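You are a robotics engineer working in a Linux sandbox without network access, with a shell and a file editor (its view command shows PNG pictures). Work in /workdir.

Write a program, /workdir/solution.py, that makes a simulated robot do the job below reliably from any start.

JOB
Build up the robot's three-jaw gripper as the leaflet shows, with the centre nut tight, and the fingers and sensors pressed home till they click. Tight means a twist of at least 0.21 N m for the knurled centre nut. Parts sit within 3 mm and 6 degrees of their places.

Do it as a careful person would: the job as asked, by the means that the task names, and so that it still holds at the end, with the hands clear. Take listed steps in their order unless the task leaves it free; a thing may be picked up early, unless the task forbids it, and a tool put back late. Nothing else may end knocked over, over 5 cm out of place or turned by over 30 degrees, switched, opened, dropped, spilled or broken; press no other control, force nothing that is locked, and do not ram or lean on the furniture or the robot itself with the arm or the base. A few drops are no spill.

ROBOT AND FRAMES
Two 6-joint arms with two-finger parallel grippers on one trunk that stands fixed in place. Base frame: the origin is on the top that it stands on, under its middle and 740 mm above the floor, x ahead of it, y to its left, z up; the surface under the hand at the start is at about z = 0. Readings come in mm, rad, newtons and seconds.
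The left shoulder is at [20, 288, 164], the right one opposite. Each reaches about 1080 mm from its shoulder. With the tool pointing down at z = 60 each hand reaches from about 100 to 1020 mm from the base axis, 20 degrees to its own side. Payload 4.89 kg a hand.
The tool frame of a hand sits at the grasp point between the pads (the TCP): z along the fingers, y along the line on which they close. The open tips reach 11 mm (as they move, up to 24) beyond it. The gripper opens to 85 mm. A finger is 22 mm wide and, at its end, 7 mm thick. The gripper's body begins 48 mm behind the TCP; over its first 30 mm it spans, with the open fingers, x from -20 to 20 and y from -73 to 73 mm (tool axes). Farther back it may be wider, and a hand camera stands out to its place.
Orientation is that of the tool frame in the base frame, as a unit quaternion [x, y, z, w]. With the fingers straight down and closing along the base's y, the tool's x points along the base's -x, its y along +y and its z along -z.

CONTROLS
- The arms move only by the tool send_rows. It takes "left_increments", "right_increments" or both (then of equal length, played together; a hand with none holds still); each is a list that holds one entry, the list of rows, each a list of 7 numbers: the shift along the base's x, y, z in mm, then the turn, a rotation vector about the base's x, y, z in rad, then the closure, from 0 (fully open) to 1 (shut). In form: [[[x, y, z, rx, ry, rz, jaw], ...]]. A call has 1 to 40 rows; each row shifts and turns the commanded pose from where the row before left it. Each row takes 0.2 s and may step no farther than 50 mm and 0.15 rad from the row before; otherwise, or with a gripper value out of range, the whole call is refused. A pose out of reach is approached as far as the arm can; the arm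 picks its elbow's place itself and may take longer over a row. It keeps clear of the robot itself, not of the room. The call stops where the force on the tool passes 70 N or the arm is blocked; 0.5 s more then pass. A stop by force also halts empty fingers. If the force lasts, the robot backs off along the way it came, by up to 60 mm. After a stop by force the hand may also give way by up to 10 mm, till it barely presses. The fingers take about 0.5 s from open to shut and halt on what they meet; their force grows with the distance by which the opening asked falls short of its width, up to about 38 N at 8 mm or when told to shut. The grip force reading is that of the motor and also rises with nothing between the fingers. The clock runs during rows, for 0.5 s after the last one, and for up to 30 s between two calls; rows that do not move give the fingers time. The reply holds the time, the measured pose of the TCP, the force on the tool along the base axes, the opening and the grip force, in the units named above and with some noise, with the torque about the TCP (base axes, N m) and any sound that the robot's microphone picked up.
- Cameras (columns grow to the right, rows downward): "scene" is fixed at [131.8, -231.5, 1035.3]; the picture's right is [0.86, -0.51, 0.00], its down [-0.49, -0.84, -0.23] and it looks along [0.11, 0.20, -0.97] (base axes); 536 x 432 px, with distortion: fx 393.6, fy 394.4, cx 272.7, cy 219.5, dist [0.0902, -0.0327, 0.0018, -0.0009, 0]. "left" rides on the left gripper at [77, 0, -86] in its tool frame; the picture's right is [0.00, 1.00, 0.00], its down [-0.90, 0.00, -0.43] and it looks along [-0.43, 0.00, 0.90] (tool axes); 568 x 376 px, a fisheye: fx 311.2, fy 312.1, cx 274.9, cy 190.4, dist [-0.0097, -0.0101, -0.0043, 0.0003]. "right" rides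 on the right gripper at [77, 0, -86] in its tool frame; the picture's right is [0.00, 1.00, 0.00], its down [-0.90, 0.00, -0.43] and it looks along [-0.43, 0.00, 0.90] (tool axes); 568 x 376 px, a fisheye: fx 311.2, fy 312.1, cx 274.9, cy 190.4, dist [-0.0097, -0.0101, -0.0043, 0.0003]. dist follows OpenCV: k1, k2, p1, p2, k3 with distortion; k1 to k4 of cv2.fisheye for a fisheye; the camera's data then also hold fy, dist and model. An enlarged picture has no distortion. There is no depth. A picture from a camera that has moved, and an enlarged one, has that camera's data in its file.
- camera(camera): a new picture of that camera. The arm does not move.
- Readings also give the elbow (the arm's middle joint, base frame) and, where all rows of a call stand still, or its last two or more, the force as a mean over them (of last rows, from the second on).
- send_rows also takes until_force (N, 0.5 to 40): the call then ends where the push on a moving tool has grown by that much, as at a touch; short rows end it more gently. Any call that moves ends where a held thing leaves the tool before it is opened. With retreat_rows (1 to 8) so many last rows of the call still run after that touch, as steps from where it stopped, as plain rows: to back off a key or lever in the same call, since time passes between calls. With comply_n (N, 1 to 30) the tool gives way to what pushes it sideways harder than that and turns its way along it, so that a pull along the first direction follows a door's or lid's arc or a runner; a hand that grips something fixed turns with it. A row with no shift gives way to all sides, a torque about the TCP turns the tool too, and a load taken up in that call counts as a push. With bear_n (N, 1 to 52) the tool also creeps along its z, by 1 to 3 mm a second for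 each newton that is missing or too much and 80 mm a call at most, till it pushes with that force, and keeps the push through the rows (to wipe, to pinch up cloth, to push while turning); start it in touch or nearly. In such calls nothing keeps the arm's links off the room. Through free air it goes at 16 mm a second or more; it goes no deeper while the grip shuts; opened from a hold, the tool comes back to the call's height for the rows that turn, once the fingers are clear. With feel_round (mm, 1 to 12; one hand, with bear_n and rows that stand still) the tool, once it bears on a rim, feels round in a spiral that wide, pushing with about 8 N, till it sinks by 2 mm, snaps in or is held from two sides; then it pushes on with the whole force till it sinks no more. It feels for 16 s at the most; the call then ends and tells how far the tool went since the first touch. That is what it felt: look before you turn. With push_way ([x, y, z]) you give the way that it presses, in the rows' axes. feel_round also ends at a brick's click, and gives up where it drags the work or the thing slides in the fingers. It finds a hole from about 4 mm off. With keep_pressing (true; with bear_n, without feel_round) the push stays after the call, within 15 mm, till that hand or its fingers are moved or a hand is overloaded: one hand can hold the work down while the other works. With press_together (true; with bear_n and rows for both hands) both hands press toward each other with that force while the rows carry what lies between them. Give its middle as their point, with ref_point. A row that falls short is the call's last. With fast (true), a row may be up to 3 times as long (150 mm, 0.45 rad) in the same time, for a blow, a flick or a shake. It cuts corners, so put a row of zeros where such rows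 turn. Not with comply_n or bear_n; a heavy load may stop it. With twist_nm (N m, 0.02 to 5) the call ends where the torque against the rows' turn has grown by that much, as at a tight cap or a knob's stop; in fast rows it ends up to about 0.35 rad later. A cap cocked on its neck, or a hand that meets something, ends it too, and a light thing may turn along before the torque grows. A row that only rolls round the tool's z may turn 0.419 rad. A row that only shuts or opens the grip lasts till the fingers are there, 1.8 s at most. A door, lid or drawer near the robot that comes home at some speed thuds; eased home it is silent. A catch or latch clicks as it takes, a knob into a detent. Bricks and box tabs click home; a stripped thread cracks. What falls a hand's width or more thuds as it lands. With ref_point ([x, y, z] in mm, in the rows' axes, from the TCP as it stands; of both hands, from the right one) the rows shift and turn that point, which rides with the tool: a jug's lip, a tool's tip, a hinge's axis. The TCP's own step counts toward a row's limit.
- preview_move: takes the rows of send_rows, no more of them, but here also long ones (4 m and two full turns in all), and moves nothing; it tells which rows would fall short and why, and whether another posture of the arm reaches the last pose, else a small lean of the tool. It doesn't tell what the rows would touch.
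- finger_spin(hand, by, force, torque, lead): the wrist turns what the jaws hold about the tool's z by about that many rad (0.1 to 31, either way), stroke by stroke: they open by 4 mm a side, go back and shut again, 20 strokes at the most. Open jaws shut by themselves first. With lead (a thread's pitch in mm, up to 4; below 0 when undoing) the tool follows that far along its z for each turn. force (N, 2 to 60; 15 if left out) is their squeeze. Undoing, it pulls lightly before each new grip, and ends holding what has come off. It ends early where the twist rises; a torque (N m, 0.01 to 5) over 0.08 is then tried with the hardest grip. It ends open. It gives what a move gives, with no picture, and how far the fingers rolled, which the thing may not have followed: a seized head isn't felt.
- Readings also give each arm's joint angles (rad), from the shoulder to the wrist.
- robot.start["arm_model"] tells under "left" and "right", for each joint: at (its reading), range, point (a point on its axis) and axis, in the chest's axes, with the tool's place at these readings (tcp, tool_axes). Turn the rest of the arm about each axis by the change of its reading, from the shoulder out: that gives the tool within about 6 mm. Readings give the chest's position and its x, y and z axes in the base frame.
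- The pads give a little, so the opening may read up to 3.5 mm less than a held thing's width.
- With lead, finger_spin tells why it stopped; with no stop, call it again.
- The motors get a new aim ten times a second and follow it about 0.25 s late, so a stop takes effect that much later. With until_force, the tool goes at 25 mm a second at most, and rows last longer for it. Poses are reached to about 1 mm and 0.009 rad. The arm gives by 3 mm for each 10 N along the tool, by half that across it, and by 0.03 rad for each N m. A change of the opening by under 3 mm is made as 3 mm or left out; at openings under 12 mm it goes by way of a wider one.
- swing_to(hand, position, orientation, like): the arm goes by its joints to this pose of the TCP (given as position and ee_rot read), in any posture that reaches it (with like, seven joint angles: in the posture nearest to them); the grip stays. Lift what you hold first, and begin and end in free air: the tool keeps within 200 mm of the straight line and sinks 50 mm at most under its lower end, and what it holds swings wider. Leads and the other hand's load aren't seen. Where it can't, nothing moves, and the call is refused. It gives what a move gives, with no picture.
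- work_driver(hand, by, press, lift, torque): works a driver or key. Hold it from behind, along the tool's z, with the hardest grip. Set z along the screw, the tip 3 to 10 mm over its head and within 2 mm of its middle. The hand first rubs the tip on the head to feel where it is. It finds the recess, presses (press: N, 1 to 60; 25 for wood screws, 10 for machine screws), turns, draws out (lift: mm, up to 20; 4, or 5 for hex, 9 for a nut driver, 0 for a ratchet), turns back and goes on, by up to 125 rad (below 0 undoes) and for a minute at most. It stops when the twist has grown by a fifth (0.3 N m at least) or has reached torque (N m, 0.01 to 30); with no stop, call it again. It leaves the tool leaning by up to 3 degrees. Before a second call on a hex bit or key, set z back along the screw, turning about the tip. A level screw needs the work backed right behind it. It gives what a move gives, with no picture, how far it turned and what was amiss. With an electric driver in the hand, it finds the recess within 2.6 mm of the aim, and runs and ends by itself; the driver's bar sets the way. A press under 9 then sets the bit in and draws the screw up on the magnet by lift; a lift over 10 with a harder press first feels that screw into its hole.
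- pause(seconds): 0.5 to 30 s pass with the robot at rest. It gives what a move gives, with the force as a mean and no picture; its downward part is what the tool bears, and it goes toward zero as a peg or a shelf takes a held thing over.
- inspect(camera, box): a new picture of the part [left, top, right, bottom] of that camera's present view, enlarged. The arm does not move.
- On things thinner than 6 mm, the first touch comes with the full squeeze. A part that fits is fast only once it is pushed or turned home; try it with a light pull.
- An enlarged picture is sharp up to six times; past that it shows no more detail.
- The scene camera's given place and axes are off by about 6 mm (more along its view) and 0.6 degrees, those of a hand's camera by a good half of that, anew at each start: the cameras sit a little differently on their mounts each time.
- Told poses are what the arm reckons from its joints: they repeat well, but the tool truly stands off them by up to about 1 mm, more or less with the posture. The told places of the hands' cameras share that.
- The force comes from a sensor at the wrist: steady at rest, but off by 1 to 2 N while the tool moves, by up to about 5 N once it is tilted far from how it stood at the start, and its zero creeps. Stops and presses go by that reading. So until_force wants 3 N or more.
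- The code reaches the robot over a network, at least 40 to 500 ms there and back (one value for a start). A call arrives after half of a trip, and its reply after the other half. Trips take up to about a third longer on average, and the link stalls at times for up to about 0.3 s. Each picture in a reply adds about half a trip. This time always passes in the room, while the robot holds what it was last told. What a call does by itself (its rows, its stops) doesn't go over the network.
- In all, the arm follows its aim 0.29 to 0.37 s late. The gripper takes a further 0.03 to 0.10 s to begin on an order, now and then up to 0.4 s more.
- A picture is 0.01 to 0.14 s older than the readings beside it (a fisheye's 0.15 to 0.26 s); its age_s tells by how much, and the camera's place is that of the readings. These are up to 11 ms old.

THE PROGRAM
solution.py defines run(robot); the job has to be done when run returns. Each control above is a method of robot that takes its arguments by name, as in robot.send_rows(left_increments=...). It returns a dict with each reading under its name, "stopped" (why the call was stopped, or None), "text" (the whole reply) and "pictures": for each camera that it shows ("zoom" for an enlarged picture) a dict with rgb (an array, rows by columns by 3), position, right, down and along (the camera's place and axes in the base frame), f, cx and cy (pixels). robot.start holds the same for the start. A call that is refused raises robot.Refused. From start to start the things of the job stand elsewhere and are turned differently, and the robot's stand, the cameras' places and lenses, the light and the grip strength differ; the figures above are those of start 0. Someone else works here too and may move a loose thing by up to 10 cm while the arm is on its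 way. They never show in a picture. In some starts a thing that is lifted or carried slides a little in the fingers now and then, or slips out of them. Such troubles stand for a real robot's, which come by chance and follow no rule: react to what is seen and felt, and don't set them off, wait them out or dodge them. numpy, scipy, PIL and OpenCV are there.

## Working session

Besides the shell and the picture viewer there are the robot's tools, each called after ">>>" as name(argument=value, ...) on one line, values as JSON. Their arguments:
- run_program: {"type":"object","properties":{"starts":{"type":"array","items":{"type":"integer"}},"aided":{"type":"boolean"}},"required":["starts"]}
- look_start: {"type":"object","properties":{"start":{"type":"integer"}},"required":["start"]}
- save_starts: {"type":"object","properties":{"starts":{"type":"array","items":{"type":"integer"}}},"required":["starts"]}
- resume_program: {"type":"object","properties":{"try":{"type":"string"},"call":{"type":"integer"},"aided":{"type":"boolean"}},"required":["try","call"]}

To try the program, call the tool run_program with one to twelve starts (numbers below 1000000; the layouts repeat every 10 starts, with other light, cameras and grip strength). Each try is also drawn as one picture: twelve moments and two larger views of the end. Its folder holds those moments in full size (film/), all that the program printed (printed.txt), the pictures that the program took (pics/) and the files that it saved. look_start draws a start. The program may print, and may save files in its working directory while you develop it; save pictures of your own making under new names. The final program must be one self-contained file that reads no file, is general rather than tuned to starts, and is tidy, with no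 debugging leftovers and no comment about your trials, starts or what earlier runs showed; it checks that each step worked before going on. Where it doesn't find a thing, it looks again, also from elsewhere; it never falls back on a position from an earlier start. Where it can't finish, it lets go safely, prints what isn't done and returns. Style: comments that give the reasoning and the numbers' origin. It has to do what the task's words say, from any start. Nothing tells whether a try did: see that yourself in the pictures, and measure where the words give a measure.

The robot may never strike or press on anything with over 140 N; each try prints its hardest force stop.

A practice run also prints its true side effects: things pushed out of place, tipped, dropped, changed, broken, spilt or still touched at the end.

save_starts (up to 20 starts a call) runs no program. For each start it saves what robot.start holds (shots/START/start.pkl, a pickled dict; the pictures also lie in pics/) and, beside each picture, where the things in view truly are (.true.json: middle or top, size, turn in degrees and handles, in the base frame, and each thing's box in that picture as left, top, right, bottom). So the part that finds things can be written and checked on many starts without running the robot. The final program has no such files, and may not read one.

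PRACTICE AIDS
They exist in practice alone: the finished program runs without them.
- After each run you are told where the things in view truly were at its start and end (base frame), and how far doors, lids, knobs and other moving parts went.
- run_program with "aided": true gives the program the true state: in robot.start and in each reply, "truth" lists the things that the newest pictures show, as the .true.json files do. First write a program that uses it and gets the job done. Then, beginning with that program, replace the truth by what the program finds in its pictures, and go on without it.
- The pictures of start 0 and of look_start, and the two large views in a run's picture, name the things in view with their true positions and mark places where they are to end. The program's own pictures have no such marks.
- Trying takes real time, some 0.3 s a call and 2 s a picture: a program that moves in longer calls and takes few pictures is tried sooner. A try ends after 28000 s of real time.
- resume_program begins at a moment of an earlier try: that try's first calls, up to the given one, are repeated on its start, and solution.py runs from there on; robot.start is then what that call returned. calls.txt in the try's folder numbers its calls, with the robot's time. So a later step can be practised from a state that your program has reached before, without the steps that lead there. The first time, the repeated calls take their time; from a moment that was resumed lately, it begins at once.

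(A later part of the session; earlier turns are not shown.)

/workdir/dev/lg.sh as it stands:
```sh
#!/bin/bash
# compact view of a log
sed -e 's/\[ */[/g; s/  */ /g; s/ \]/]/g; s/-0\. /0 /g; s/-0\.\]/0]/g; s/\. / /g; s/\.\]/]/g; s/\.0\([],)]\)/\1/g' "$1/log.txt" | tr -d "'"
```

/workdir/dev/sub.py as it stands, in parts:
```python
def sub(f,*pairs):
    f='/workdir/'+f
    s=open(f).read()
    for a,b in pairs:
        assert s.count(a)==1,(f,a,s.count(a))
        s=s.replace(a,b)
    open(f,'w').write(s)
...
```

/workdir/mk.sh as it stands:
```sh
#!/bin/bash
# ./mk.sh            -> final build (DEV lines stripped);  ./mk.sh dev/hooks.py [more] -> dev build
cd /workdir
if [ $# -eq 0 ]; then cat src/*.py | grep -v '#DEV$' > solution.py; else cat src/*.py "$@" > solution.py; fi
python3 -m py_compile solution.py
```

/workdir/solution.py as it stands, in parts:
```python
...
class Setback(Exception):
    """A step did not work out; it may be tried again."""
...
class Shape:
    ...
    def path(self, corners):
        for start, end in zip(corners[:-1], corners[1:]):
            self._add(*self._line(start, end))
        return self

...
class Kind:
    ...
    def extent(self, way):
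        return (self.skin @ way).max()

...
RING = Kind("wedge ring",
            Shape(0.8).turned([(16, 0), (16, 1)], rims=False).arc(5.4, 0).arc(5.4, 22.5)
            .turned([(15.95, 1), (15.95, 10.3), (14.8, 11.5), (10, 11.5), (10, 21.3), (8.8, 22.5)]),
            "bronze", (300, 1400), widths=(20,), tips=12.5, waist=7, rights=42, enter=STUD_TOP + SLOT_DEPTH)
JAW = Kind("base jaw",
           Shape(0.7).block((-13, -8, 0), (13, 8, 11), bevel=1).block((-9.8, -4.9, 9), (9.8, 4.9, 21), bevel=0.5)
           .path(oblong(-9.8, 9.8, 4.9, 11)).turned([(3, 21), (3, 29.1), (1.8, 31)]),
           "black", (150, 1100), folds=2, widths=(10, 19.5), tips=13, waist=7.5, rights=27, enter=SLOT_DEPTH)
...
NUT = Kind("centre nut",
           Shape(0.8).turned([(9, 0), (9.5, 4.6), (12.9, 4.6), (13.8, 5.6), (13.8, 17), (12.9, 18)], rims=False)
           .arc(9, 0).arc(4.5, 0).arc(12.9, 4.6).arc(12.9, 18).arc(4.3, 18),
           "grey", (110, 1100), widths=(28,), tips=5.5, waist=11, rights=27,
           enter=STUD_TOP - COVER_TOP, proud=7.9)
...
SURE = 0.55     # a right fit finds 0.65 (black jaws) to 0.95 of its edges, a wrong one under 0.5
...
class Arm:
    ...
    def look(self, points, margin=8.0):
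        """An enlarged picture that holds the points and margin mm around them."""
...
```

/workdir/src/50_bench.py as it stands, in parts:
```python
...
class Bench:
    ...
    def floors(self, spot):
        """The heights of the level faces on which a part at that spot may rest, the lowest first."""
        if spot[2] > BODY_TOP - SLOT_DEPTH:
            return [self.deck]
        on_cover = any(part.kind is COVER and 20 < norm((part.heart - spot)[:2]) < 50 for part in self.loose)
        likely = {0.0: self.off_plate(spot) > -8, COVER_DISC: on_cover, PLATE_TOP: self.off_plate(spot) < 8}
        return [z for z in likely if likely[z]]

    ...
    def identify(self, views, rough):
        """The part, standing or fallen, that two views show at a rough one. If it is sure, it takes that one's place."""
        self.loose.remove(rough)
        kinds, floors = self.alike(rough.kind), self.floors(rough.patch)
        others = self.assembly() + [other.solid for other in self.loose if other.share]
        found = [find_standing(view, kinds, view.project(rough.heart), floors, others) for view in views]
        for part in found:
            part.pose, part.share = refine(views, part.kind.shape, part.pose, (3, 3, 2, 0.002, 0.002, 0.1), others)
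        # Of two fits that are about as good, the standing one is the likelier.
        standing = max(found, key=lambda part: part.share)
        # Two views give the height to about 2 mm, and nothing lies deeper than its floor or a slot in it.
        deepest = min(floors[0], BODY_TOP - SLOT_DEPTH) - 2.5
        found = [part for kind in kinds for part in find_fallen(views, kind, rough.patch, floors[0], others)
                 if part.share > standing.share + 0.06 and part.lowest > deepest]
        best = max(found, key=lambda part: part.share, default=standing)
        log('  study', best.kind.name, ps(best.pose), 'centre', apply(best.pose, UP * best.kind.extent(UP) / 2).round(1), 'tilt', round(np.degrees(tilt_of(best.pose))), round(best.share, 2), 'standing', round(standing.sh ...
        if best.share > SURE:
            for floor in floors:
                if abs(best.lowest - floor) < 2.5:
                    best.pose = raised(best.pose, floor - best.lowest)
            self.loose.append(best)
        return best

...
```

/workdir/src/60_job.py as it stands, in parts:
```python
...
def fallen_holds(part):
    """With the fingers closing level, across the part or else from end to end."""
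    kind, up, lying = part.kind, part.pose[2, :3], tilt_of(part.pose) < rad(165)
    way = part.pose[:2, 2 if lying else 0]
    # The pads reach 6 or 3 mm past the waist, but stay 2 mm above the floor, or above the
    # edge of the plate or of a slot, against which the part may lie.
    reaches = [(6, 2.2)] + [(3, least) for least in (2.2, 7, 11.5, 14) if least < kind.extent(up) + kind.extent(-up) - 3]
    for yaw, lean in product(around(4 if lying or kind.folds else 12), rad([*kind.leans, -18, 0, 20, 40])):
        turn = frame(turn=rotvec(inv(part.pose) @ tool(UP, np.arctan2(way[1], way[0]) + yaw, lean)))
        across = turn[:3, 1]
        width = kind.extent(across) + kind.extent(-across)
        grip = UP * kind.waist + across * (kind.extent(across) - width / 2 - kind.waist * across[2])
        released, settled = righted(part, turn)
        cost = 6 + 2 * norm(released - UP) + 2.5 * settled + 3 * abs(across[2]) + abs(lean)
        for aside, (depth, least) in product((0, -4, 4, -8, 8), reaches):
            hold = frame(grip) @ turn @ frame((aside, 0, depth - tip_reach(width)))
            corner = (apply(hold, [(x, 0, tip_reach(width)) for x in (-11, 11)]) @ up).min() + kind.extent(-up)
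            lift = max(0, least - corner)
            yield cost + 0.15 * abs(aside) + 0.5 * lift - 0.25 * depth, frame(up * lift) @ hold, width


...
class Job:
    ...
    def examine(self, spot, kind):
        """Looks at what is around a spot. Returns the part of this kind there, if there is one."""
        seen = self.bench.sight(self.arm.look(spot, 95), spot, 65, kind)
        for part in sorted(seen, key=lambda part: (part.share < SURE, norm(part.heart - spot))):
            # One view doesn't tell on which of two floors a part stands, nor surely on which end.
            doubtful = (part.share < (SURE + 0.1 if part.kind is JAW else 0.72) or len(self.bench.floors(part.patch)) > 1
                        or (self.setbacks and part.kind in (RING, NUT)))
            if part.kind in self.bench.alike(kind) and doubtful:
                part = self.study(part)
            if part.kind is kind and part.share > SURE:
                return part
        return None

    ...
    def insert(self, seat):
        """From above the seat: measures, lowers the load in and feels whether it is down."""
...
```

>>> resume_program(try="019_start42", call=41, aided=true)

```text
start 42: the program ran to its end; ended at 205 s after 43 calls; force stops 0; side effects: none; picture: runs/021_start42/film.png
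truly, at the start (base frame, mm): bronze wedge ring middle [236.0, 91.0, 11.0], turned -95.0 degrees; base jaw middle [252.0, 176.0, 16.0], turned -113.0 degrees; base jaw middle [205.0, 193.0, 16.0], turned -62.0 degrees; base jaw middle [159.0, 150.0, 16.0], turned -74.0 degrees; slotted cover middle [194.0, -136.0, 9.0], turned -74.0 degrees; knurled centre nut middle [103.0, 120.0, 9.0], turned -109.0 degrees; gripper finger middle [299.0, -257.0, 22.0], turned -105.0 degrees; gripper finger middle [318.0, -213.0, 22.0], turned -84.0 degrees; gripper finger middle [218.0, -362.0, 22.0], turned -78.0 degrees; jaw sensor middle [189.0, 329.0, 33.0], turned -94.0 degrees; jaw sensor middle [186.0, 285.0, 33.0], turned -94.0 degrees; leaflet middle [583.0, 65.0, 133.0], turned -70.0 degrees; lid middle [615.0, -500.0, 160.0], turned -90.0 degrees; tape measure middle [615.0, 430.0, 33.0], turned -65.0 degrees; travel mug middle [615.0, -500.0, 77.0], turned -90.0 degrees
truly, at the end (base frame, mm): bronze wedge ring middle [260.0, 0.0, 67.0], turned -87.0 degrees; base jaw middle [252.0, 176.0, 16.0], turned -113.0 degrees; base jaw middle [205.0, 193.0, 16.0], turned -62.0 degrees; base jaw middle [159.0, 150.0, 16.0], turned -74.0 degrees; slotted cover middle [194.0, -136.0, 9.0], turned -74.0 degrees; knurled centre nut middle [103.0, 120.0, 9.0], turned -109.0 degrees; gripper finger middle [299.0, -257.0, 22.0], turned -105.0 degrees; gripper finger middle [318.0, -213.0, 22.0], turned -84.0 degrees; gripper finger middle [218.0, -362.0, 22.0], turned -78.0 degrees; jaw sensor middle [189.0, 329.0, 33.0], turned -94.0 degrees; jaw sensor middle [186.0, 285.0, 33.0], turned -94.0 degrees; leaflet middle [583.0, 65.0, 133.0], turned -70.0 degrees; sensor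 block middle [187.0, 307.0, 12.0], turned -94.0 degrees
Setback: resumed
fitted 1 from 0
```

>>> resume_program(try="019_start44", call=60, aided=true)

```text
start 44: the program ran to its end; ended at 336 s after 109 calls; force stops 0; side effects: none; picture: runs/022_start44/film.png
truly, at the start (base frame, mm): bronze wedge ring middle [171.0, 122.0, 11.0], turned -65.0 degrees; base jaw middle [303.0, 139.0, 16.0], turned -59.0 degrees; base jaw middle [377.0, 197.0, 16.0], turned -111.0 degrees; base jaw middle [208.0, 232.0, 16.0], turned -128.0 degrees; slotted cover middle [353.0, -180.0, 9.0], turned -93.0 degrees; knurled centre nut middle [246.0, 183.0, 9.0], turned -107.0 degrees; gripper finger middle [227.0, -189.0, 22.0], turned -59.0 degrees; gripper finger middle [297.0, -317.0, 22.0], turned -89.0 degrees; gripper finger middle [190.0, -247.0, 22.0], turned -116.0 degrees; jaw sensor middle [118.0, 265.0, 33.0], turned -64.0 degrees; jaw sensor middle [138.0, 225.0, 33.0], turned -64.0 degrees; lid middle [615.0, -500.0, 160.0], turned -90.0 degrees; leaflet middle [612.0, -3.0, 133.0], turned -81.0 degrees; travel mug middle [615.0, -500.0, 77.0], turned -90.0 degrees; tape measure middle [615.0, 430.0, 33.0], turned -65.0 degrees
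truly, at the end (base frame, mm): bronze wedge ring middle [260.0, 0.0, 67.0], turned -80.0 degrees; base jaw middle [289.0, 0.0, 72.0], turned 180.0 degrees; base jaw middle [377.0, 197.0, 16.0], turned -111.0 degrees; base jaw middle [208.0, 232.0, 16.0], turned -128.0 degrees; slotted cover middle [353.0, -180.0, 9.0], turned -93.0 degrees; knurled centre nut middle [246.0, 183.0, 9.0], turned -107.0 degrees; gripper finger middle [227.0, -189.0, 22.0], turned -59.0 degrees; gripper finger middle [297.0, -317.0, 22.0], turned -89.0 degrees; gripper finger middle [190.0, -247.0, 22.0], turned -116.0 degrees; jaw sensor middle [118.0, 265.0, 33.0], turned -64.0 degrees; jaw sensor middle [138.0, 225.0, 33.0], turned -64.0 degrees; leaflet middle [612.0, -3.0, 133.0], turned -81.0 degrees; sensor block middle [128.0, 245.0, 12.0], turned -64.0 degrees
Setback: resumed
Setback: the base jaw has to be put down for a better hold
Setback: stopped in row 9 (right hand): the held thing left the tool; the commanded pose is now the measured one
fitted 2 from 1
```

>>> resume_program(try="019_start43", call=154, aided=true)

```text
start 43: the program ran to its end; ended at 852 s after 132 calls; force stops 0; side effects: none; picture: runs/023_start43/film.png
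truly, at the start (base frame, mm): bronze wedge ring middle [150.0, 32.0, 11.0], turned -120.0 degrees; base jaw middle [296.0, 88.0, 16.0], turned -117.0 degrees; base jaw middle [353.0, 143.0, 16.0], turned -68.0 degrees; base jaw middle [390.0, 260.0, 16.0], turned -93.0 degrees; slotted cover middle [372.0, -152.0, 9.0], turned -93.0 degrees; knurled centre nut middle [101.0, 114.0, 9.0], turned -93.0 degrees; gripper finger middle [233.0, -215.0, 22.0], turned -69.0 degrees; gripper finger middle [287.0, -400.0, 22.0], turned -106.0 degrees; jaw sensor middle [111.0, 265.0, 33.0], turned -81.0 degrees; jaw sensor middle [118.0, 222.0, 33.0], turned -81.0 degrees; lid middle [615.0, -550.0, 160.0], turned -90.0 degrees; travel mug middle [615.0, -550.0, 77.0], turned -90.0 degrees; leaflet middle [629.0, -158.0, 133.0], turned -86.0 degrees; tape measure middle [615.0, 380.0, 33.0], turned -65.0 degrees
truly, at the end (base frame, mm): bronze wedge ring middle [260.0, -50.0, 67.0], turned -150.0 degrees; base jaw middle [291.0, -50.0, 72.0], turned 0.0 degrees; base jaw middle [245.0, -24.0, 72.0], turned 120.0 degrees; base jaw middle [245.0, -76.0, 72.0], turned 61.0 degrees; slotted cover middle [260.0, -50.0, 77.0], turned -89.0 degrees; knurled centre nut middle [260.0, -50.0, 95.0], turned 36.0 degrees; gripper finger middle [233.0, -215.0, 22.0], turned -69.0 degrees; gripper finger middle [105.0, -319.0, 22.0], turned -61.0 degrees; gripper finger middle [287.0, -400.0, 22.0], turned -106.0 degrees; sensor block middle [115.0, 244.0, 12.0], turned -81.0 degrees; leaflet middle [629.0, -158.0, 133.0], turned -86.0 degrees
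Setback: resumed
Setback: the centre nut has to be put down for a better hold
Setback: the centre nut has to be put down for a better hold
fitted 6 from 5
```

```bash
cd /workdir; for r in 022_start44 023_start43; do echo == $r; dev/lg.sh runs/$r | grep -E 'study|TRUE \[|table|gripped|SETBACK|truth|set down|#|slide' | cut -c1-175; done
```

```text
== 022_start44
SETBACK resumed call 60
 truth [([290, 7, 73], [58, 88], 0, 57), ([377, 197, 16], [0, 31], -111, 0), ([208, 232, 16], [0, 31], -128, 0)]
 study base jaw [289 -5.7 65.1] r[-0.6 85.7 158] centre [288.9 7.3 73.6] tilt 57 0.69 standing 0.32 call 84
 TRUE [(jaw, [290, 7, 73], 57)]
base jaw right table [288.9 -5.5 65] r[-0.4 85.5 157.9] 0.87 hold [-0.2 17.4 24.8] r[0.4 -85.6 -157.9] lean 0 w 31.4
 gripped 28.4 27.8 [-1.1 -2.2 4.6] [0.3 -0.5 -1] r[0.4 -0.1 -0.2]
SETBACK the base jaw has to be put down for a better hold call 93
 truth [([289, 6, 97], [81, 113], 0, 2), ([377, 197, 16], [0, 31], -111, 0), ([208, 232, 16], [0, 31], -128, 0)]
 slide [0.3 0 3.1] swing [0 -36.7 -0.4] 0.69
 set down [399.4 80.2 9.9] r[19.8 -72.5 -134.3] tilt 57 height 3.1
base jaw right table [386.8 81.5 -0.2] r[0 0.1 30.7] 0.95 hold [0 0 37.2] r[0 0 180] lean 0 w 10.0
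 gripped 10.0 28.2 [0 1.5 0.5] [0.2 0.1 0.8] r[-0.1 0.1 -0.2]
 #129 t=266 send_rows: heard: thud | stopped in row 9 (right hand): the held thing left the tool; the commanded pose is now the measured one
SETBACK stopped in row 9 (right hand): the held thing left the tool; the commanded pose is now the measured one call 129
 truth [([357, 60, 16], [0, 31], 30, 0), ([377, 197, 16], [0, 31], -111, 0), ([208, 232, 16], [0, 31], -128, 0)]
base jaw right table [357 60.6 -0.1] r[0 -0.2 29.6] 0.97 hold [0 0 37.2] r[0 0 0] lean 0 w 10.0
 gripped 10.0 28.0 [0.5 0.1 0.5] [-0.1 0.1 0] r[0.3 -0.1 0.1]
 slide [-0.1 0 -1.4] swing [0.1 0.2 0.3] 0.8
 truth [([289, 0, 72], [56, 87], 180, 0), ([377, 197, 16], [0, 31], -111, 0), ([208, 232, 16], [0, 31], -128, 0)]
== 023_start43
SETBACK resumed call 154
 truth [([261, 78, 9], [0, 18], 178, 180)]
 study centre nut [260.7 78.7 18.6] r[-61.5 -168.8 0.1] centre [260.7 78.7 9.6] tilt 180 0.76 standing 0.46 call 179
 TRUE [(nut, [261, 78, 9], 180)]
centre nut right table [260.9 78.6 18] r[-61.7 -168.7 0] 0.94 hold [5 8.5 -6.7] r[-121.1 -70.2 -63.3] lean 55 w 27.7
 gripped 27.5 21.6 [0.1 -2.8 0.9] [0 0 0.1] r[-0.2 0 0]
SETBACK the centre nut has to be put down for a better hold call 187
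 truth [([261, 77, 34], [25, 43], 178, 180)]
 slide [0.4 0 0.6] swing [0 -0.1 0] 0.96
 set down [320.3 119.9 15.8] r[-9.4 -107.4 -97.8] tilt 90 height 2.0
 study centre nut [320 120.2 15.6] r[-83.4 58.8 83.5] centre [317 128.6 15.6] tilt 90 0.67 standing 0.34 call 217
 TRUE [(nut, [318, 128, 14], 90)]
centre nut right table [321.5 119.5 14] r[-83.6 58.4 84] 0.91 hold [-14.5 0 21.2] r[-83 0 159.7] lean -35 w 27.6
 gripped 27.5 22.2 [1.7 -2.7 0.3] [0.1 -0.1 0] r[0.2 -0.2 0.1]
SETBACK the centre nut has to be put down for a better hold call 227
 truth [([318, 128, 39], [23, 54], -160, 90)]
 slide [2 0 -0.9] swing [0.3 -0.1 0.2] 1.0
 set down [319.8 160.5 4.9] r[0.2 -0.1 -100] tilt 0 height 4.9
 study centre nut [319.2 160.4 1.4] r[0 0 0] centre [319.2 160.4 10.4] tilt 0 0.95 standing 0.95 call 257
 TRUE [(nut, [320, 159, 9], 0)]
centre nut right table [320 160.3 0.1] r[0 0 0] 0.97 hold [0 0 29.2] r[0 0 -30] lean 0 w 28.0
 gripped 27.5 21.7 [1.3 -0.4 0.4] [-0.1 -0.3 -0.4] r[-0.1 -0.1 0]
 slide [-0.1 0 -1.4] swing [-0.1 0.1 0] 1.0
 #272 t=682 send_rows: the right tool went since the first touch: [-0.5, -0.7, -0.4] | stopped in row 2 (right hand): it sank and bears again, or is held from two sides; the c
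 #273 t=746 finger_spin: fingers rolled: 18.326 | strokes: 7
 truth [([260, -50, 99], [90, 108], 87, 0)]
 #276 t=812 finger_spin: fingers rolled: 16.406 | strokes: 6
 truth [([260, -50, 96], [87, 105], -132, 0)]
 #279 t=841 finger_spin: fingers rolled: 3.037 | strokes: 3 | stopped: the twist at the wrist rose to the torque asked for
 truth [([260, -50, 95], [86, 104], 36, 0)]
 #283 t=847 send_rows: stopped in row 3 (right hand): the torque grew by the amount asked; the commanded pose is now the measured one
 truth [([260, -50, 95], [86, 104], 36, 0)]
```

>>> resume_program(try="019_start41", call=200, aided=true)

```text
start 41: the program ran to its end; ended at 675 s after 57 calls; force stops 0; side effects: none; picture: runs/024_start41/film.png
truly, at the start (base frame, mm): bronze wedge ring middle [151.0, -26.0, 11.0], turned -82.0 degrees; base jaw middle [274.0, 91.0, 16.0], turned -121.0 degrees; base jaw middle [183.0, 36.0, 16.0], turned -128.0 degrees; base jaw middle [231.0, 147.0, 16.0], turned -87.0 degrees; slotted cover middle [294.0, -247.0, 9.0], turned -98.0 degrees; knurled centre nut middle [123.0, 113.0, 9.0], turned -93.0 degrees; gripper finger middle [198.0, -166.0, 22.0], turned -77.0 degrees; gripper finger middle [299.0, -352.0, 22.0], turned -68.0 degrees; gripper finger middle [209.0, -371.0, 22.0], turned -122.0 degrees; jaw sensor middle [129.0, 255.0, 33.0], turned -65.0 degrees; jaw sensor middle [148.0, 215.0, 33.0], turned -65.0 degrees; lid middle [615.0, -550.0, 160.0], turned -90.0 degrees; leaflet middle [648.0, -25.0, 133.0], turned -93.0 degrees; travel mug middle [615.0, -550.0, 77.0], turned -90.0 degrees
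truly, at the end (base frame, mm): bronze wedge ring middle [260.0, -50.0, 67.0], turned -98.0 degrees; base jaw middle [245.0, -76.0, 72.0], turned 60.0 degrees; base jaw middle [291.0, -50.0, 72.0], turned 1.0 degrees; base jaw middle [244.0, -24.0, 72.0], turned 121.0 degrees; slotted cover middle [260.0, -49.0, 77.0], turned -89.0 degrees; knurled centre nut middle [260.0, -50.0, 95.0], turned -159.0 degrees; gripper finger middle [198.0, -166.0, 22.0], turned -77.0 degrees; gripper finger middle [299.0, -352.0, 22.0], turned -68.0 degrees; gripper finger middle [209.0, -371.0, 22.0], turned -122.0 degrees; jaw sensor middle [129.0, 255.0, 33.0], turned -65.0 degrees; jaw sensor middle [148.0, 215.0, 33.0], turned -65.0 degrees; sensor block middle [139.0, 235.0, 12.0], turned -65.0 degrees; leaflet middle [648.0, -25.0, 133.0], turned -93.0 degrees
Setback: resumed
fitted 6 from 5
```

>>> resume_program(try="019_start47", call=206, aided=true)

```text
start 47: the program ran to its end; ended at 648 s after 109 calls; force stops 0; side effects: none; picture: runs/025_start47/film.png
truly, at the start (base frame, mm): bronze wedge ring middle [198.0, 139.0, 11.0], turned -80.0 degrees; base jaw middle [313.0, 121.0, 16.0], turned -87.0 degrees; base jaw middle [379.0, 91.0, 16.0], turned -123.0 degrees; base jaw middle [241.0, 327.0, 16.0], turned -125.0 degrees; slotted cover middle [371.0, -63.0, 9.0], turned -121.0 degrees; knurled centre nut middle [340.0, 248.0, 9.0], turned -69.0 degrees; gripper finger middle [265.0, -144.0, 22.0], turned -92.0 degrees; gripper finger middle [76.0, -145.0, 22.0], turned -107.0 degrees; gripper finger middle [172.0, -377.0, 22.0], turned -108.0 degrees; jaw sensor middle [154.0, 318.0, 33.0], turned -73.0 degrees; jaw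 sensor middle [167.0, 276.0, 33.0], turned -73.0 degrees; leaflet middle [621.0, -64.0, 133.0], turned -84.0 degrees; lid middle [615.0, -500.0, 160.0], turned -90.0 degrees; tape measure middle [615.0, 430.0, 33.0], turned -65.0 degrees; travel mug middle [615.0, -500.0, 77.0], turned -90.0 degrees
truly, at the end (base frame, mm): bronze wedge ring middle [260.0, 0.0, 67.0], turned -95.0 degrees; base jaw middle [292.0, 0.0, 72.0], turned 180.0 degrees; base jaw middle [245.0, 27.0, 72.0], turned 121.0 degrees; base jaw middle [245.0, -26.0, 71.0], turned -121.0 degrees; slotted cover middle [260.0, 0.0, 77.0], turned -90.0 degrees; knurled centre nut middle [340.0, 248.0, 9.0], turned -69.0 degrees; gripper finger middle [265.0, -144.0, 22.0], turned -92.0 degrees; gripper finger middle [76.0, -145.0, 22.0], turned -107.0 degrees; gripper finger middle [172.0, -377.0, 22.0], turned -108.0 degrees; jaw sensor middle [154.0, 318.0, 33.0], turned -73.0 degrees; jaw sensor middle [167.0, 276.0, 33.0], turned -73.0 degrees; sensor block middle [161.0, 297.0, 12.0], turned -73.0 degrees; leaflet middle [621.0, -64.0, 133.0], turned -84.0 degrees
Setback: resumed
Setback: the slotted cover has to be put down for a better hold
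Setback: stopped in row 6 (right hand): the held thing left the tool; the commanded pose is now the measured one
fitted 5 from 4
```

```bash
cd /workdir; dev/lg.sh runs/025_start47 | grep -E 'study|TRUE \[|table|gripped|SETBACK|truth|set down|#|slide|preview' | cut -c1-175; ./mk.sh; awk 'length>120 {print FILENAME":"FNR": "length}' solution.py; python3 -m pyflakes solution.py 2>&1 | head; python3 -m pycodestyle --max-line-length=120 solution.py 2>&1 | head -20
```

```text
SETBACK resumed call 206
 truth [([452, 129, 9], [0, 18], -160, 180)]
 study slotted cover [451.2 128.9 18.2] r[-75.8 163.1 -0.1] centre [451.2 128.9 9.1] tilt 180 0.97 standing 0.24 call 231
 TRUE [(cover, [452, 129, 9], 180)]
slotted cover right table [451.9 129 18.4] r[-76 163 -0.1] 0.96 hold [-28.1 11.2 -15.8] r[-90.7 -90.7 -52.4] lean 60 w 38.7
 gripped 37.6 34.2 [-0.7 -0.7 4.4] [0.8 -0.3 -0.8] r[0 0.1 -0.2]
SETBACK the slotted cover has to be put down for a better hold call 240
 truth [([452, 128, 32], [22, 42], -159, 179)]
 slide [-0.3 0 -0.3] swing [-0.1 0 -0.2] 0.91
 set down [239.4 160.2 45.5] r[36.9 -79.7 -111] tilt 72 height 0.4
slotted cover right table [255.5 143.8 0.1] r[0 0.1 106.6] 0.93 hold [-1.5 2.6 32.1] r[0 0 -60] lean 0 w 34.0
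 gripped 33.7 34.7 [-0.4 0.3 0.5] [0 0.1 -0.2] r[0.2 0.1 -0.1]
 #273 t=573 send_rows: stopped in row 6 (right hand): the held thing left the tool; the commanded pose is now the measured one
SETBACK stopped in row 6 (right hand): the held thing left the tool; the commanded pose is now the measured one call 273
 truth [([256, 145, 9], [0, 18], -107, 0)]
slotted cover right table [254.5 144.4 0.3] r[0.1 -0.1 102.9] 0.9 hold [3 0 32.1] r[0 0 180] lean 0 w 34.0
 gripped 33.7 34.8 [-0.2 -0.7 0.5] [0 0.3 0] r[0.2 -0.1 0.1]
 slide [0 0 0.4] swing [0 0 0] 0.89
 truth [([260, 0, 77], [68, 86], -90, 0)]
solution.py:932: 121
solution.py:1006: 121
solution.py:1226: 121
python3.13: No module named pyflakes
python3.13: No module named pycodestyle
```

```bash
cd /workdir && cat > src/00_head.py <<'E'
"""Builds up the three-jaw gripper in the leaflet's order: wedge ring, three base jaws, slotted
cover, centre nut (tight), three fingers and two sensors (pressed till they click).

The parts fit to within about 1 mm, less than the cameras' given places are off. So each hand's
camera is first calibrated on the gripper's body, and everything is then measured by fitting
the parts' known edges to enlarged pictures; colour only tells where to look. A part is measured
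on the bench, in the fingers together with its seat, and once more when it is in its place.

Whatever doesn't work out raises a Setback. The hand is then emptied, the part is looked for
anew, stood up if it has fallen over, and the step is tried again.
"""

E
python3 - <<'E'
import sys; sys.path.insert(0,'dev')
from sub import *
sub('src/50_bench.py',
('''        """The part, standing or fallen, that two views show at a rough one. If it is sure, it takes that one's place."""
''','''        """The part, standing or fallen, that two views show at a rough one, whose place it takes if it is sure."""
'''))
sub('src/60_job.py',
('''    reaches = [(6, 2.2)] + [(3, least) for least in (2.2, 7, 11.5, 14) if least < kind.extent(up) + kind.extent(-up) - 3]
''','''    height = kind.extent(up) + kind.extent(-up)
    reaches = [(6, 2.2)] + [(3, least) for least in (2.2, 7, 11.5, 14) if least < height - 3]
'''),
('''            doubtful = (part.share < (SURE + 0.1 if part.kind is JAW else 0.72) or len(self.bench.floors(part.patch)) > 1
                        or (self.setbacks and part.kind in (RING, NUT)))
''','''            doubtful = (part.share < SURE + (0.1 if part.kind is JAW else 0.17)
                        or len(self.bench.floors(part.patch)) > 1 or (self.setbacks and part.kind in (RING, NUT)))
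'''))
import glob
fs=sorted(glob.glob('/workdir/src/*.py'))
for i,f in enumerate(fs):
    s=open(f).read().strip('\n')+'\n'
    open(f,'w').write(('' if i==0 else '\n' if i==1 else '\n\n')+s)
E
./mk.sh; awk 'length>120' solution.py; wc solution.py; cp solution.py /tmp/final_a.py; ./mk.sh dev/hooks.py
```

```text
 1606 10676 83063 solution.py
```

>>> run_program(starts=[51,52,53,54,55,56,57,58,59,60], aided=false)

```text
start 51: the program ran to its end; ended at 1148 s after 409 calls; force stops 0; side effects: none; picture: runs/026_start51/film.png
truly, at the start (base frame, mm): bronze wedge ring middle [151.0, -26.0, 11.0], turned -82.0 degrees; base jaw middle [274.0, 91.0, 16.0], turned -121.0 degrees; base jaw middle [183.0, 36.0, 16.0], turned -128.0 degrees; base jaw middle [231.0, 147.0, 16.0], turned -87.0 degrees; slotted cover middle [294.0, -247.0, 9.0], turned -98.0 degrees; knurled centre nut middle [123.0, 113.0, 9.0], turned -93.0 degrees; gripper finger middle [198.0, -166.0, 22.0], turned -77.0 degrees; gripper finger middle [299.0, -352.0, 22.0], turned -68.0 degrees; gripper finger middle [209.0, -371.0, 22.0], turned -122.0 degrees; jaw sensor middle [129.0, 255.0, 33.0], turned -65.0 degrees; jaw sensor middle [148.0, 215.0, 33.0], turned -65.0 degrees; lid middle [615.0, -550.0, 160.0], turned -90.0 degrees; travel mug middle [615.0, -550.0, 77.0], turned -90.0 degrees; leaflet middle [648.0, -25.0, 133.0], turned -93.0 degrees
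truly, at the end (base frame, mm): bronze wedge ring middle [260.0, -50.0, 67.0], turned -98.0 degrees; base jaw middle [244.0, -23.0, 72.0], turned 120.0 degrees; base jaw middle [292.0, -50.0, 72.0], turned 0.0 degrees; base jaw middle [244.0, -77.0, 72.0], turned 60.0 degrees; slotted cover middle [260.0, -49.0, 77.0], turned -90.0 degrees; knurled centre nut middle [260.0, -50.0, 95.0], turned 17.0 degrees; gripper finger middle [292.0, -50.0, 99.0], turned -167.0 degrees; gripper finger middle [244.0, -23.0, 99.0], turned 52.0 degrees; gripper finger middle [244.0, -77.0, 99.0], turned 58.0 degrees; jaw sensor middle [289.0, -100.0, 63.0], turned -35.0 degrees; jaw sensor middle [289.0, 0.0, 63.0], turned 53.0 degrees
Setback: stopped in row 5 (right hand): the held thing left the tool; the commanded pose is now the measured one
Setback: the centre nut has to be put down for a better hold
Setback: the centre nut has to be put down for a better hold
The gripper is built up.

start 52: the program ran to its end; ended at 963 s after 385 calls; force stops 0; side effects: none; picture: runs/026_start52/film.png
truly, at the start (base frame, mm): bronze wedge ring middle [236.0, 91.0, 11.0], turned -95.0 degrees; base jaw middle [252.0, 176.0, 16.0], turned -113.0 degrees; base jaw middle [205.0, 193.0, 16.0], turned -62.0 degrees; base jaw middle [159.0, 150.0, 16.0], turned -74.0 degrees; slotted cover middle [194.0, -136.0, 9.0], turned -74.0 degrees; knurled centre nut middle [103.0, 120.0, 9.0], turned -109.0 degrees; gripper finger middle [299.0, -257.0, 22.0], turned -105.0 degrees; gripper finger middle [318.0, -213.0, 22.0], turned -84.0 degrees; gripper finger middle [218.0, -362.0, 22.0], turned -78.0 degrees; jaw sensor middle [189.0, 329.0, 33.0], turned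 -94.0 degrees; jaw sensor middle [186.0, 285.0, 33.0], turned -94.0 degrees; lid middle [615.0, -500.0, 160.0], turned -90.0 degrees; travel mug middle [615.0, -500.0, 77.0], turned -90.0 degrees; leaflet middle [583.0, 65.0, 133.0], turned -70.0 degrees
truly, at the end (base frame, mm): bronze wedge ring middle [260.0, 0.0, 67.0], turned -111.0 degrees; base jaw middle [245.0, 26.0, 72.0], turned 120.0 degrees; base jaw middle [244.0, -27.0, 72.0], turned -120.0 degrees; base jaw middle [291.0, 0.0, 72.0], turned 0.0 degrees; slotted cover middle [260.0, -1.0, 77.0], turned 30.0 degrees; knurled centre nut middle [260.0, 0.0, 95.0], turned -160.0 degrees; gripper finger middle [245.0, 26.0, 99.0], turned -105.0 degrees; gripper finger middle [291.0, 0.0, 99.0], turned -173.0 degrees; gripper finger middle [244.0, -27.0, 99.0], turned 102.0 degrees; jaw sensor middle [289.0, -50.0, 63.0], turned -155.0 degrees; jaw sensor middle [289.0, 50.0, 63.0], turned 89.0 degrees
Setback: the base jaw is no longer where it was
The gripper is built up.

start 53: the program ran to its end; ended at 820 s after 1431 calls; force stops 0; side effects: grip finger is still touched; picture: runs/026_start53/film.png
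truly, at the start (base frame, mm): bronze wedge ring middle [150.0, 32.0, 11.0], turned -120.0 degrees; base jaw middle [296.0, 88.0, 16.0], turned -117.0 degrees; base jaw middle [353.0, 143.0, 16.0], turned -68.0 degrees; base jaw middle [390.0, 260.0, 16.0], turned -93.0 degrees; slotted cover middle [372.0, -152.0, 9.0], turned -93.0 degrees; knurled centre nut middle [101.0, 114.0, 9.0], turned -93.0 degrees; gripper finger middle [233.0, -215.0, 22.0], turned -69.0 degrees; gripper finger middle [105.0, -319.0, 22.0], turned -61.0 degrees; gripper finger middle [287.0, -400.0, 22.0], turned -106.0 degrees; jaw sensor middle [111.0, 265.0, 33.0], turned -81.0 degrees; jaw sensor middle [118.0, 222.0, 33.0], turned -81.0 degrees; lid middle [615.0, -550.0, 160.0], turned -90.0 degrees; travel mug middle [615.0, -550.0, 77.0], turned -90.0 degrees; leaflet middle [629.0, -158.0, 133.0], turned -86.0 degrees
truly, at the end (base frame, mm): bronze wedge ring middle [260.0, -50.0, 67.0], turned -149.0 degrees; base jaw middle [291.0, -50.0, 72.0], turned 0.0 degrees; base jaw middle [245.0, -23.0, 72.0], turned 120.0 degrees; base jaw middle [244.0, -77.0, 72.0], turned 60.0 degrees; slotted cover middle [260.0, -51.0, 77.0], turned -90.0 degrees; gripper finger middle [291.0, -50.0, 99.0], turned 172.0 degrees; gripper finger middle [106.0, -319.0, 33.0], turned -61.0 degrees; gripper finger middle [287.0, -400.0, 22.0], turned -106.0 degrees; jaw sensor middle [111.0, 265.0, 33.0], turned -81.0 degrees; jaw sensor middle [118.0, 222.0, 33.0], turned -81.0 degrees
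Setback: the centre nut has to be put down for a better hold
Setback: stopped in row 8 (left hand): the arm was blocked (arm near the robot's body); the commanded pose is now the measured one
Setback: the left arm fell short
Setback: there is no room to put the gripper finger down
Setback: there is no room to put the gripper finger down
Setback: there is no room to put the gripper finger down
Setback: there is no room to put the gripper finger down
Setback: there is no room to put the gripper finger down
Setback: there is no room to put the gripper finger down
Setback: there is no room to put the gripper finger down
Setback: there is no room to put the gripper finger down
Setback: there is no room to put the gripper finger down
Setback: there is no room to put the gripper finger down
Setback: there is no room to put the gripper finger down
Setback: there is no room to put the gripper finger down
Setback: there is no room to put the gripper finger down
Setback: there is no room to put the gripper finger down
Setback: there is no room to put the gripper finger down
Setback: there is no room to put the gripper finger down
Setback: there is no room to put the gripper finger down
Setback: there is no room to put the gripper finger down
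Setback: there is no room to put the gripper finger down
Setback: there is no room to put the gripper finger down
Setback: there is no room to put the gripper finger down
Setback: there is no room to put the gripper finger down
Not done: the hand could not be brought clear.
Not done: gripper finger, gripper finger, jaw sensor, jaw sensor

start 54: the program ran to its end; ended at 1030 s after 413 calls; force stops 0; side effects: none; picture: runs/026_start54/film.png
truly, at the start (base frame, mm): bronze wedge ring middle [171.0, 122.0, 11.0], turned -65.0 degrees; base jaw middle [303.0, 139.0, 16.0], turned -59.0 degrees; base jaw middle [377.0, 197.0, 16.0], turned -111.0 degrees; base jaw middle [208.0, 232.0, 16.0], turned -128.0 degrees; slotted cover middle [353.0, -180.0, 9.0], turned -93.0 degrees; knurled centre nut middle [246.0, 183.0, 9.0], turned -107.0 degrees; gripper finger middle [227.0, -189.0, 22.0], turned -59.0 degrees; gripper finger middle [297.0, -317.0, 22.0], turned -89.0 degrees; gripper finger middle [190.0, -247.0, 22.0], turned -116.0 degrees; jaw sensor middle [138.0, 225.0, 33.0], turned -64.0 degrees; lid middle [615.0, -500.0, 160.0], turned -90.0 degrees; leaflet middle [612.0, -3.0, 133.0], turned -81.0 degrees; travel mug middle [615.0, -500.0, 77.0], turned -90.0 degrees; tape measure middle [615.0, 430.0, 33.0], turned -65.0 degrees
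truly, at the end (base frame, mm): bronze wedge ring middle [260.0, 0.0, 67.0], turned -80.0 degrees; base jaw middle [292.0, 0.0, 72.0], turned 0.0 degrees; base jaw middle [245.0, 26.0, 72.0], turned 119.0 degrees; base jaw middle [245.0, -26.0, 72.0], turned -120.0 degrees; slotted cover middle [260.0, 0.0, 77.0], turned -91.0 degrees; knurled centre nut middle [260.0, 0.0, 95.0], turned -123.0 degrees; gripper finger middle [292.0, 0.0, 99.0], turned -179.0 degrees; gripper finger middle [245.0, -26.0, 99.0], turned 31.0 degrees; gripper finger middle [245.0, 26.0, 99.0], turned 34.0 degrees; jaw sensor middle [289.0, -50.0, 63.0], turned 41.0 degrees; jaw sensor middle [289.0, 50.0, 63.0], turned 47.0 degrees
Setback: stopped in row 14 (right hand): the held thing left the tool; the commanded pose is now the measured one
Setback: the jaw sensor has to be put down for a better hold
Setback: the jaw sensor has to be put down for a better hold
The gripper is built up.

start 55: the program ran to its end; ended at 754 s after 286 calls; force stops 0; side effects: none; picture: runs/026_start55/film.png
truly, at the start (base frame, mm): bronze wedge ring middle [210.0, 98.0, 11.0], turned -56.0 degrees; base jaw middle [385.0, 86.0, 16.0], turned -94.0 degrees; base jaw middle [289.0, 166.0, 16.0], turned -97.0 degrees; base jaw middle [376.0, 254.0, 16.0], turned -93.0 degrees; slotted cover middle [259.0, -124.0, 9.0], turned -101.0 degrees; knurled centre nut middle [243.0, 176.0, 9.0], turned -99.0 degrees; gripper finger middle [106.0, -196.0, 22.0], turned -97.0 degrees; gripper finger middle [210.0, -239.0, 22.0], turned -69.0 degrees; gripper finger middle [344.0, -328.0, 22.0], turned -62.0 degrees; jaw sensor middle [192.0, 327.0, 33.0], turned -123.0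 degrees; jaw sensor middle [168.0, 291.0, 33.0], turned -123.0 degrees; leaflet middle [577.0, 110.0, 133.0], turned -71.0 degrees; lid middle [615.0, -500.0, 160.0], turned -90.0 degrees; tape measure middle [615.0, 430.0, 33.0], turned -65.0 degrees; travel mug middle [615.0, -500.0, 77.0], turned -90.0 degrees
truly, at the end (base frame, mm): bronze wedge ring middle [260.0, 0.0, 67.0], turned -71.0 degrees; base jaw middle [291.0, 0.0, 72.0], turned 0.0 degrees; base jaw middle [244.0, 27.0, 72.0], turned 120.0 degrees; base jaw middle [245.0, -26.0, 72.0], turned -120.0 degrees; slotted cover middle [261.0, 0.0, 77.0], turned -90.0 degrees; knurled centre nut middle [260.0, 0.0, 95.0], turned -145.0 degrees; gripper finger middle [291.0, 0.0, 99.0], turned -127.0 degrees; gripper finger middle [244.0, 27.0, 99.0], turned 51.0 degrees; gripper finger middle [245.0, -26.0, 99.0], turned 58.0 degrees; jaw sensor middle [289.0, -50.0, 63.0], turned -93.0 degrees; jaw sensor middle [289.0, 50.0, 63.0], turned 27.0 degrees
The gripper is built up.

start 56: the program ran to its end; ended at 926 s after 370 calls; force stops 0; side effects: none; picture: runs/026_start56/film.png
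truly, at the start (base frame, mm): bronze wedge ring middle [119.0, 59.0, 11.0], turned -124.0 degrees; base jaw middle [351.0, 83.0, 16.0], turned -90.0 degrees; base jaw middle [271.0, 232.0, 16.0], turned -66.0 degrees; base jaw middle [228.0, 243.0, 16.0], turned -124.0 degrees; slotted cover middle [338.0, -183.0, 9.0], turned -103.0 degrees; knurled centre nut middle [214.0, 160.0, 9.0], turned -119.0 degrees; gripper finger middle [100.0, -110.0, 22.0], turned -61.0 degrees; gripper finger middle [234.0, -177.0, 22.0], turned -105.0 degrees; jaw sensor middle [111.0, 235.0, 33.0], turned -82.0 degrees; jaw sensor middle [117.0, 191.0, 33.0], turned -82.0 degrees; lid middle [615.0, -500.0, 160.0], turned -90.0 degrees; travel mug middle [615.0, -500.0, 77.0], turned -90.0 degrees; tape measure middle [615.0, 430.0, 33.0], turned -65.0 degrees; leaflet middle [629.0, -119.0, 133.0], turned -99.0 degrees
truly, at the end (base frame, mm): base jaw middle [291.0, 0.0, 72.0], turned 0.0 degrees; base jaw middle [244.0, 27.0, 72.0], turned 120.0 degrees; base jaw middle [244.0, -27.0, 72.0], turned -120.0 degrees; slotted cover middle [260.0, 1.0, 77.0], turned -90.0 degrees; knurled centre nut middle [260.0, 0.0, 95.0], turned -158.0 degrees; gripper finger middle [291.0, 0.0, 99.0], turned -32.0 degrees; gripper finger middle [244.0, 27.0, 99.0], turned 45.0 degrees; gripper finger middle [244.0, -27.0, 99.0], turned 89.0 degrees; jaw sensor middle [289.0, -50.0, 63.0], turned -84.0 degrees; jaw sensor middle [289.0, 50.0, 63.0], turned 7.0 degrees
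Setback: stopped in row 6 (right hand): the held thing left the tool; the commanded pose is now the measured one
Setback: the base jaw has to be put down for a better hold
The gripper is built up.

start 57: the program ran to its end; ended at 772 s after 297 calls; force stops 0; side effects: none; picture: runs/026_start57/film.png
truly, at the start (base frame, mm): bronze wedge ring middle [198.0, 139.0, 11.0], turned -80.0 degrees; base jaw middle [313.0, 121.0, 16.0], turned -87.0 degrees; base jaw middle [379.0, 91.0, 16.0], turned -123.0 degrees; base jaw middle [241.0, 327.0, 16.0], turned -125.0 degrees; slotted cover middle [371.0, -63.0, 9.0], turned -121.0 degrees; knurled centre nut middle [340.0, 248.0, 9.0], turned -69.0 degrees; gripper finger middle [265.0, -144.0, 22.0], turned -92.0 degrees; gripper finger middle [172.0, -377.0, 22.0], turned -108.0 degrees; jaw sensor middle [154.0, 318.0, 33.0], turned -73.0 degrees; jaw sensor middle [167.0, 276.0, 33.0], turned -73.0 degrees; leaflet middle [621.0, -64.0, 133.0], turned -84.0 degrees; lid middle [615.0, -500.0, 160.0], turned -90.0 degrees; tape measure middle [615.0, 430.0, 33.0], turned -65.0 degrees; travel mug middle [615.0, -500.0, 77.0], turned -90.0 degrees
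truly, at the end (base frame, mm): bronze wedge ring middle [260.0, 0.0, 67.0], turned -94.0 degrees; base jaw middle [291.0, 0.0, 72.0], turned 0.0 degrees; base jaw middle [245.0, 27.0, 72.0], turned 120.0 degrees; base jaw middle [245.0, -27.0, 72.0], turned -120.0 degrees; slotted cover middle [260.0, -1.0, 77.0], turned -90.0 degrees; knurled centre nut middle [260.0, 0.0, 95.0], turned -84.0 degrees; gripper finger middle [291.0, 0.0, 99.0], turned 149.0 degrees; gripper finger middle [245.0, 27.0, 99.0], turned 43.0 degrees; gripper finger middle [245.0, -27.0, 99.0], turned 102.0 degrees; jaw sensor middle [289.0, -50.0, 63.0], turned -100.0 degrees; jaw sensor middle [289.0, 50.0, 63.0], turned 75.0 degrees
The gripper is built up.

start 58: the program ran to its end; ended at 988 s after 411 calls; force stops 0; side effects: none; picture: runs/026_start58/film.png
truly, at the start (base frame, mm): bronze wedge ring middle [208.0, 134.0, 11.0], turned -82.0 degrees; base jaw middle [265.0, 101.0, 16.0], turned -109.0 degrees; base jaw middle [350.0, 160.0, 16.0], turned -60.0 degrees; base jaw middle [383.0, 275.0, 16.0], turned -95.0 degrees; slotted cover middle [327.0, -137.0, 9.0], turned -100.0 degrees; knurled centre nut middle [206.0, 252.0, 9.0], turned -71.0 degrees; gripper finger middle [229.0, -161.0, 22.0], turned -88.0 degrees; gripper finger middle [96.0, -164.0, 22.0], turned -66.0 degrees; gripper finger middle [179.0, -360.0, 22.0], turned -127.0 degrees; jaw sensor middle [143.0, 310.0, 33.0], turned -83.0 degrees; jaw sensor middle [149.0, 266.0, 33.0], turned -83.0 degrees; leaflet middle [612.0, 69.0, 133.0], turned -83.0 degrees; lid middle [615.0, -500.0, 160.0], turned -90.0 degrees; tape measure middle [615.0, 430.0, 33.0], turned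 -65.0 degrees; travel mug middle [615.0, -500.0, 77.0], turned -90.0 degrees
truly, at the end (base frame, mm): bronze wedge ring middle [260.0, 0.0, 67.0], turned -98.0 degrees; base jaw middle [291.0, 0.0, 72.0], turned 0.0 degrees; base jaw middle [244.0, -28.0, 72.0], turned -120.0 degrees; base jaw middle [245.0, 27.0, 72.0], turned 121.0 degrees; slotted cover middle [260.0, 0.0, 77.0], turned 30.0 degrees; knurled centre nut middle [260.0, 0.0, 95.0], turned -56.0 degrees; gripper finger middle [291.0, 0.0, 99.0], turned -165.0 degrees; gripper finger middle [245.0, 27.0, 99.0], turned 56.0 degrees; gripper finger middle [244.0, -28.0, 99.0], turned 53.0 degrees; jaw sensor middle [289.0, -50.0, 63.0], turned -50.0 degrees; jaw sensor middle [289.0, 50.0, 63.0], turned 29.0 degrees
Setback: the base jaw was not caught properly
Setback: the slotted cover does not show in its place
Setback: the slotted cover is no longer where it was
Setback: the slotted cover is no longer where it was
The gripper is built up.

start 59: the program ran to its end; ended at 795 s after 296 calls; force stops 0; side effects: none; picture: runs/026_start59/film.png
truly, at the start (base frame, mm): bronze wedge ring middle [147.0, 159.0, 11.0], turned -109.0 degrees; base jaw middle [202.0, 188.0, 16.0], turned -78.0 degrees; base jaw middle [377.0, 134.0, 16.0], turned -66.0 degrees; base jaw middle [332.0, 297.0, 16.0], turned -80.0 degrees; slotted cover middle [387.0, -151.0, 9.0], turned -61.0 degrees; knurled centre nut middle [80.0, 137.0, 9.0], turned -88.0 degrees; gripper finger middle [158.0, -219.0, 22.0], turned -76.0 degrees; gripper finger middle [319.0, -325.0, 22.0], turned -117.0 degrees; gripper finger middle [93.0, -285.0, 22.0], turned -107.0 degrees; jaw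 sensor middle [183.0, 318.0, 33.0], turned -123.0 degrees; jaw sensor middle [159.0, 281.0, 33.0], turned -123.0 degrees; lid middle [615.0, -500.0, 160.0], turned -90.0 degrees; leaflet middle [620.0, -51.0, 133.0], turned -94.0 degrees; travel mug middle [615.0, -500.0, 77.0], turned -90.0 degrees; tape measure middle [615.0, 430.0, 33.0], turned -65.0 degrees
truly, at the end (base frame, mm): bronze wedge ring middle [260.0, 0.0, 67.0], turned -139.0 degrees; base jaw middle [245.0, 26.0, 72.0], turned 119.0 degrees; base jaw middle [291.0, 0.0, 72.0], turned 0.0 degrees; base jaw middle [244.0, -26.0, 72.0], turned 60.0 degrees; slotted cover middle [260.0, -1.0, 77.0], turned 30.0 degrees; knurled centre nut middle [260.0, 0.0, 95.0], turned -139.0 degrees; gripper finger middle [291.0, 0.0, 99.0], turned -136.0 degrees; gripper finger middle [244.0, -26.0, 99.0], turned 3.0 degrees; gripper finger middle [245.0, 26.0, 99.0], turned -47.0 degrees; jaw sensor middle [289.0, -50.0, 63.0], turned -93.0 degrees; jaw sensor middle [289.0, 50.0, 63.0], turned 27.0 degrees
The gripper is built up.

start 60: the program ran to its end; ended at 1217 s after 451 calls; force stops 0; side effects: none; picture: runs/026_start60/film.png
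truly, at the start (base frame, mm): bronze wedge ring middle [165.0, 2.0, 11.0], turned -78.0 degrees; base jaw middle [200.0, 121.0, 16.0], turned -54.0 degrees; base jaw middle [323.0, 150.0, 16.0], turned -58.0 degrees; base jaw middle [331.0, 210.0, 16.0], turned -78.0 degrees; slotted cover middle [243.0, -184.0, 9.0], turned -107.0 degrees; knurled centre nut middle [148.0, 178.0, 9.0], turned -85.0 degrees; gripper finger middle [139.0, -154.0, 22.0], turned -117.0 degrees; gripper finger middle [180.0, -280.0, 22.0], turned -78.0 degrees; gripper finger middle [292.0, -330.0, 22.0], turned -73.0 degrees; jaw sensor middle [93.0, 305.0, 33.0], turned -94.0 degrees; jaw sensor middle [90.0, 261.0, 33.0], turned -94.0 degrees; lid middle [615.0, -550.0, 160.0], turned -90.0 degrees; leaflet middle [654.0, -20.0, 133.0], turned -89.0 degrees; travel mug middle [615.0, -550.0, 77.0], turned -90.0 degrees
truly, at the end (base frame, mm): bronze wedge ring middle [260.0, -50.0, 67.0], turned -89.0 degrees; base jaw middle [292.0, -50.0, 72.0], turned 0.0 degrees; base jaw middle [245.0, -23.0, 72.0], turned 121.0 degrees; base jaw middle [245.0, -76.0, 72.0], turned 60.0 degrees; slotted cover middle [261.0, -50.0, 77.0], turned -89.0 degrees; knurled centre nut middle [260.0, -50.0, 95.0], turned -32.0 degrees; gripper finger middle [292.0, -50.0, 99.0], turned -150.0 degrees; gripper finger middle [245.0, -23.0, 99.0], turned 27.0 degrees; gripper finger middle [245.0, -76.0, 99.0], turned 77.0 degrees; jaw sensor middle [289.0, -100.0, 63.0], turned -93.0 degrees; jaw sensor middle [289.0, 0.0, 63.0], turned 27.0 degrees
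Setback: stopped in row 14 (right hand): the held thing left the tool; the commanded pose is now the measured one
Setback: the centre nut is no longer where it was
Setback: the centre nut has to be put down for a better hold
Setback: the centre nut has to be put down for a better hold
The gripper is built up.
```

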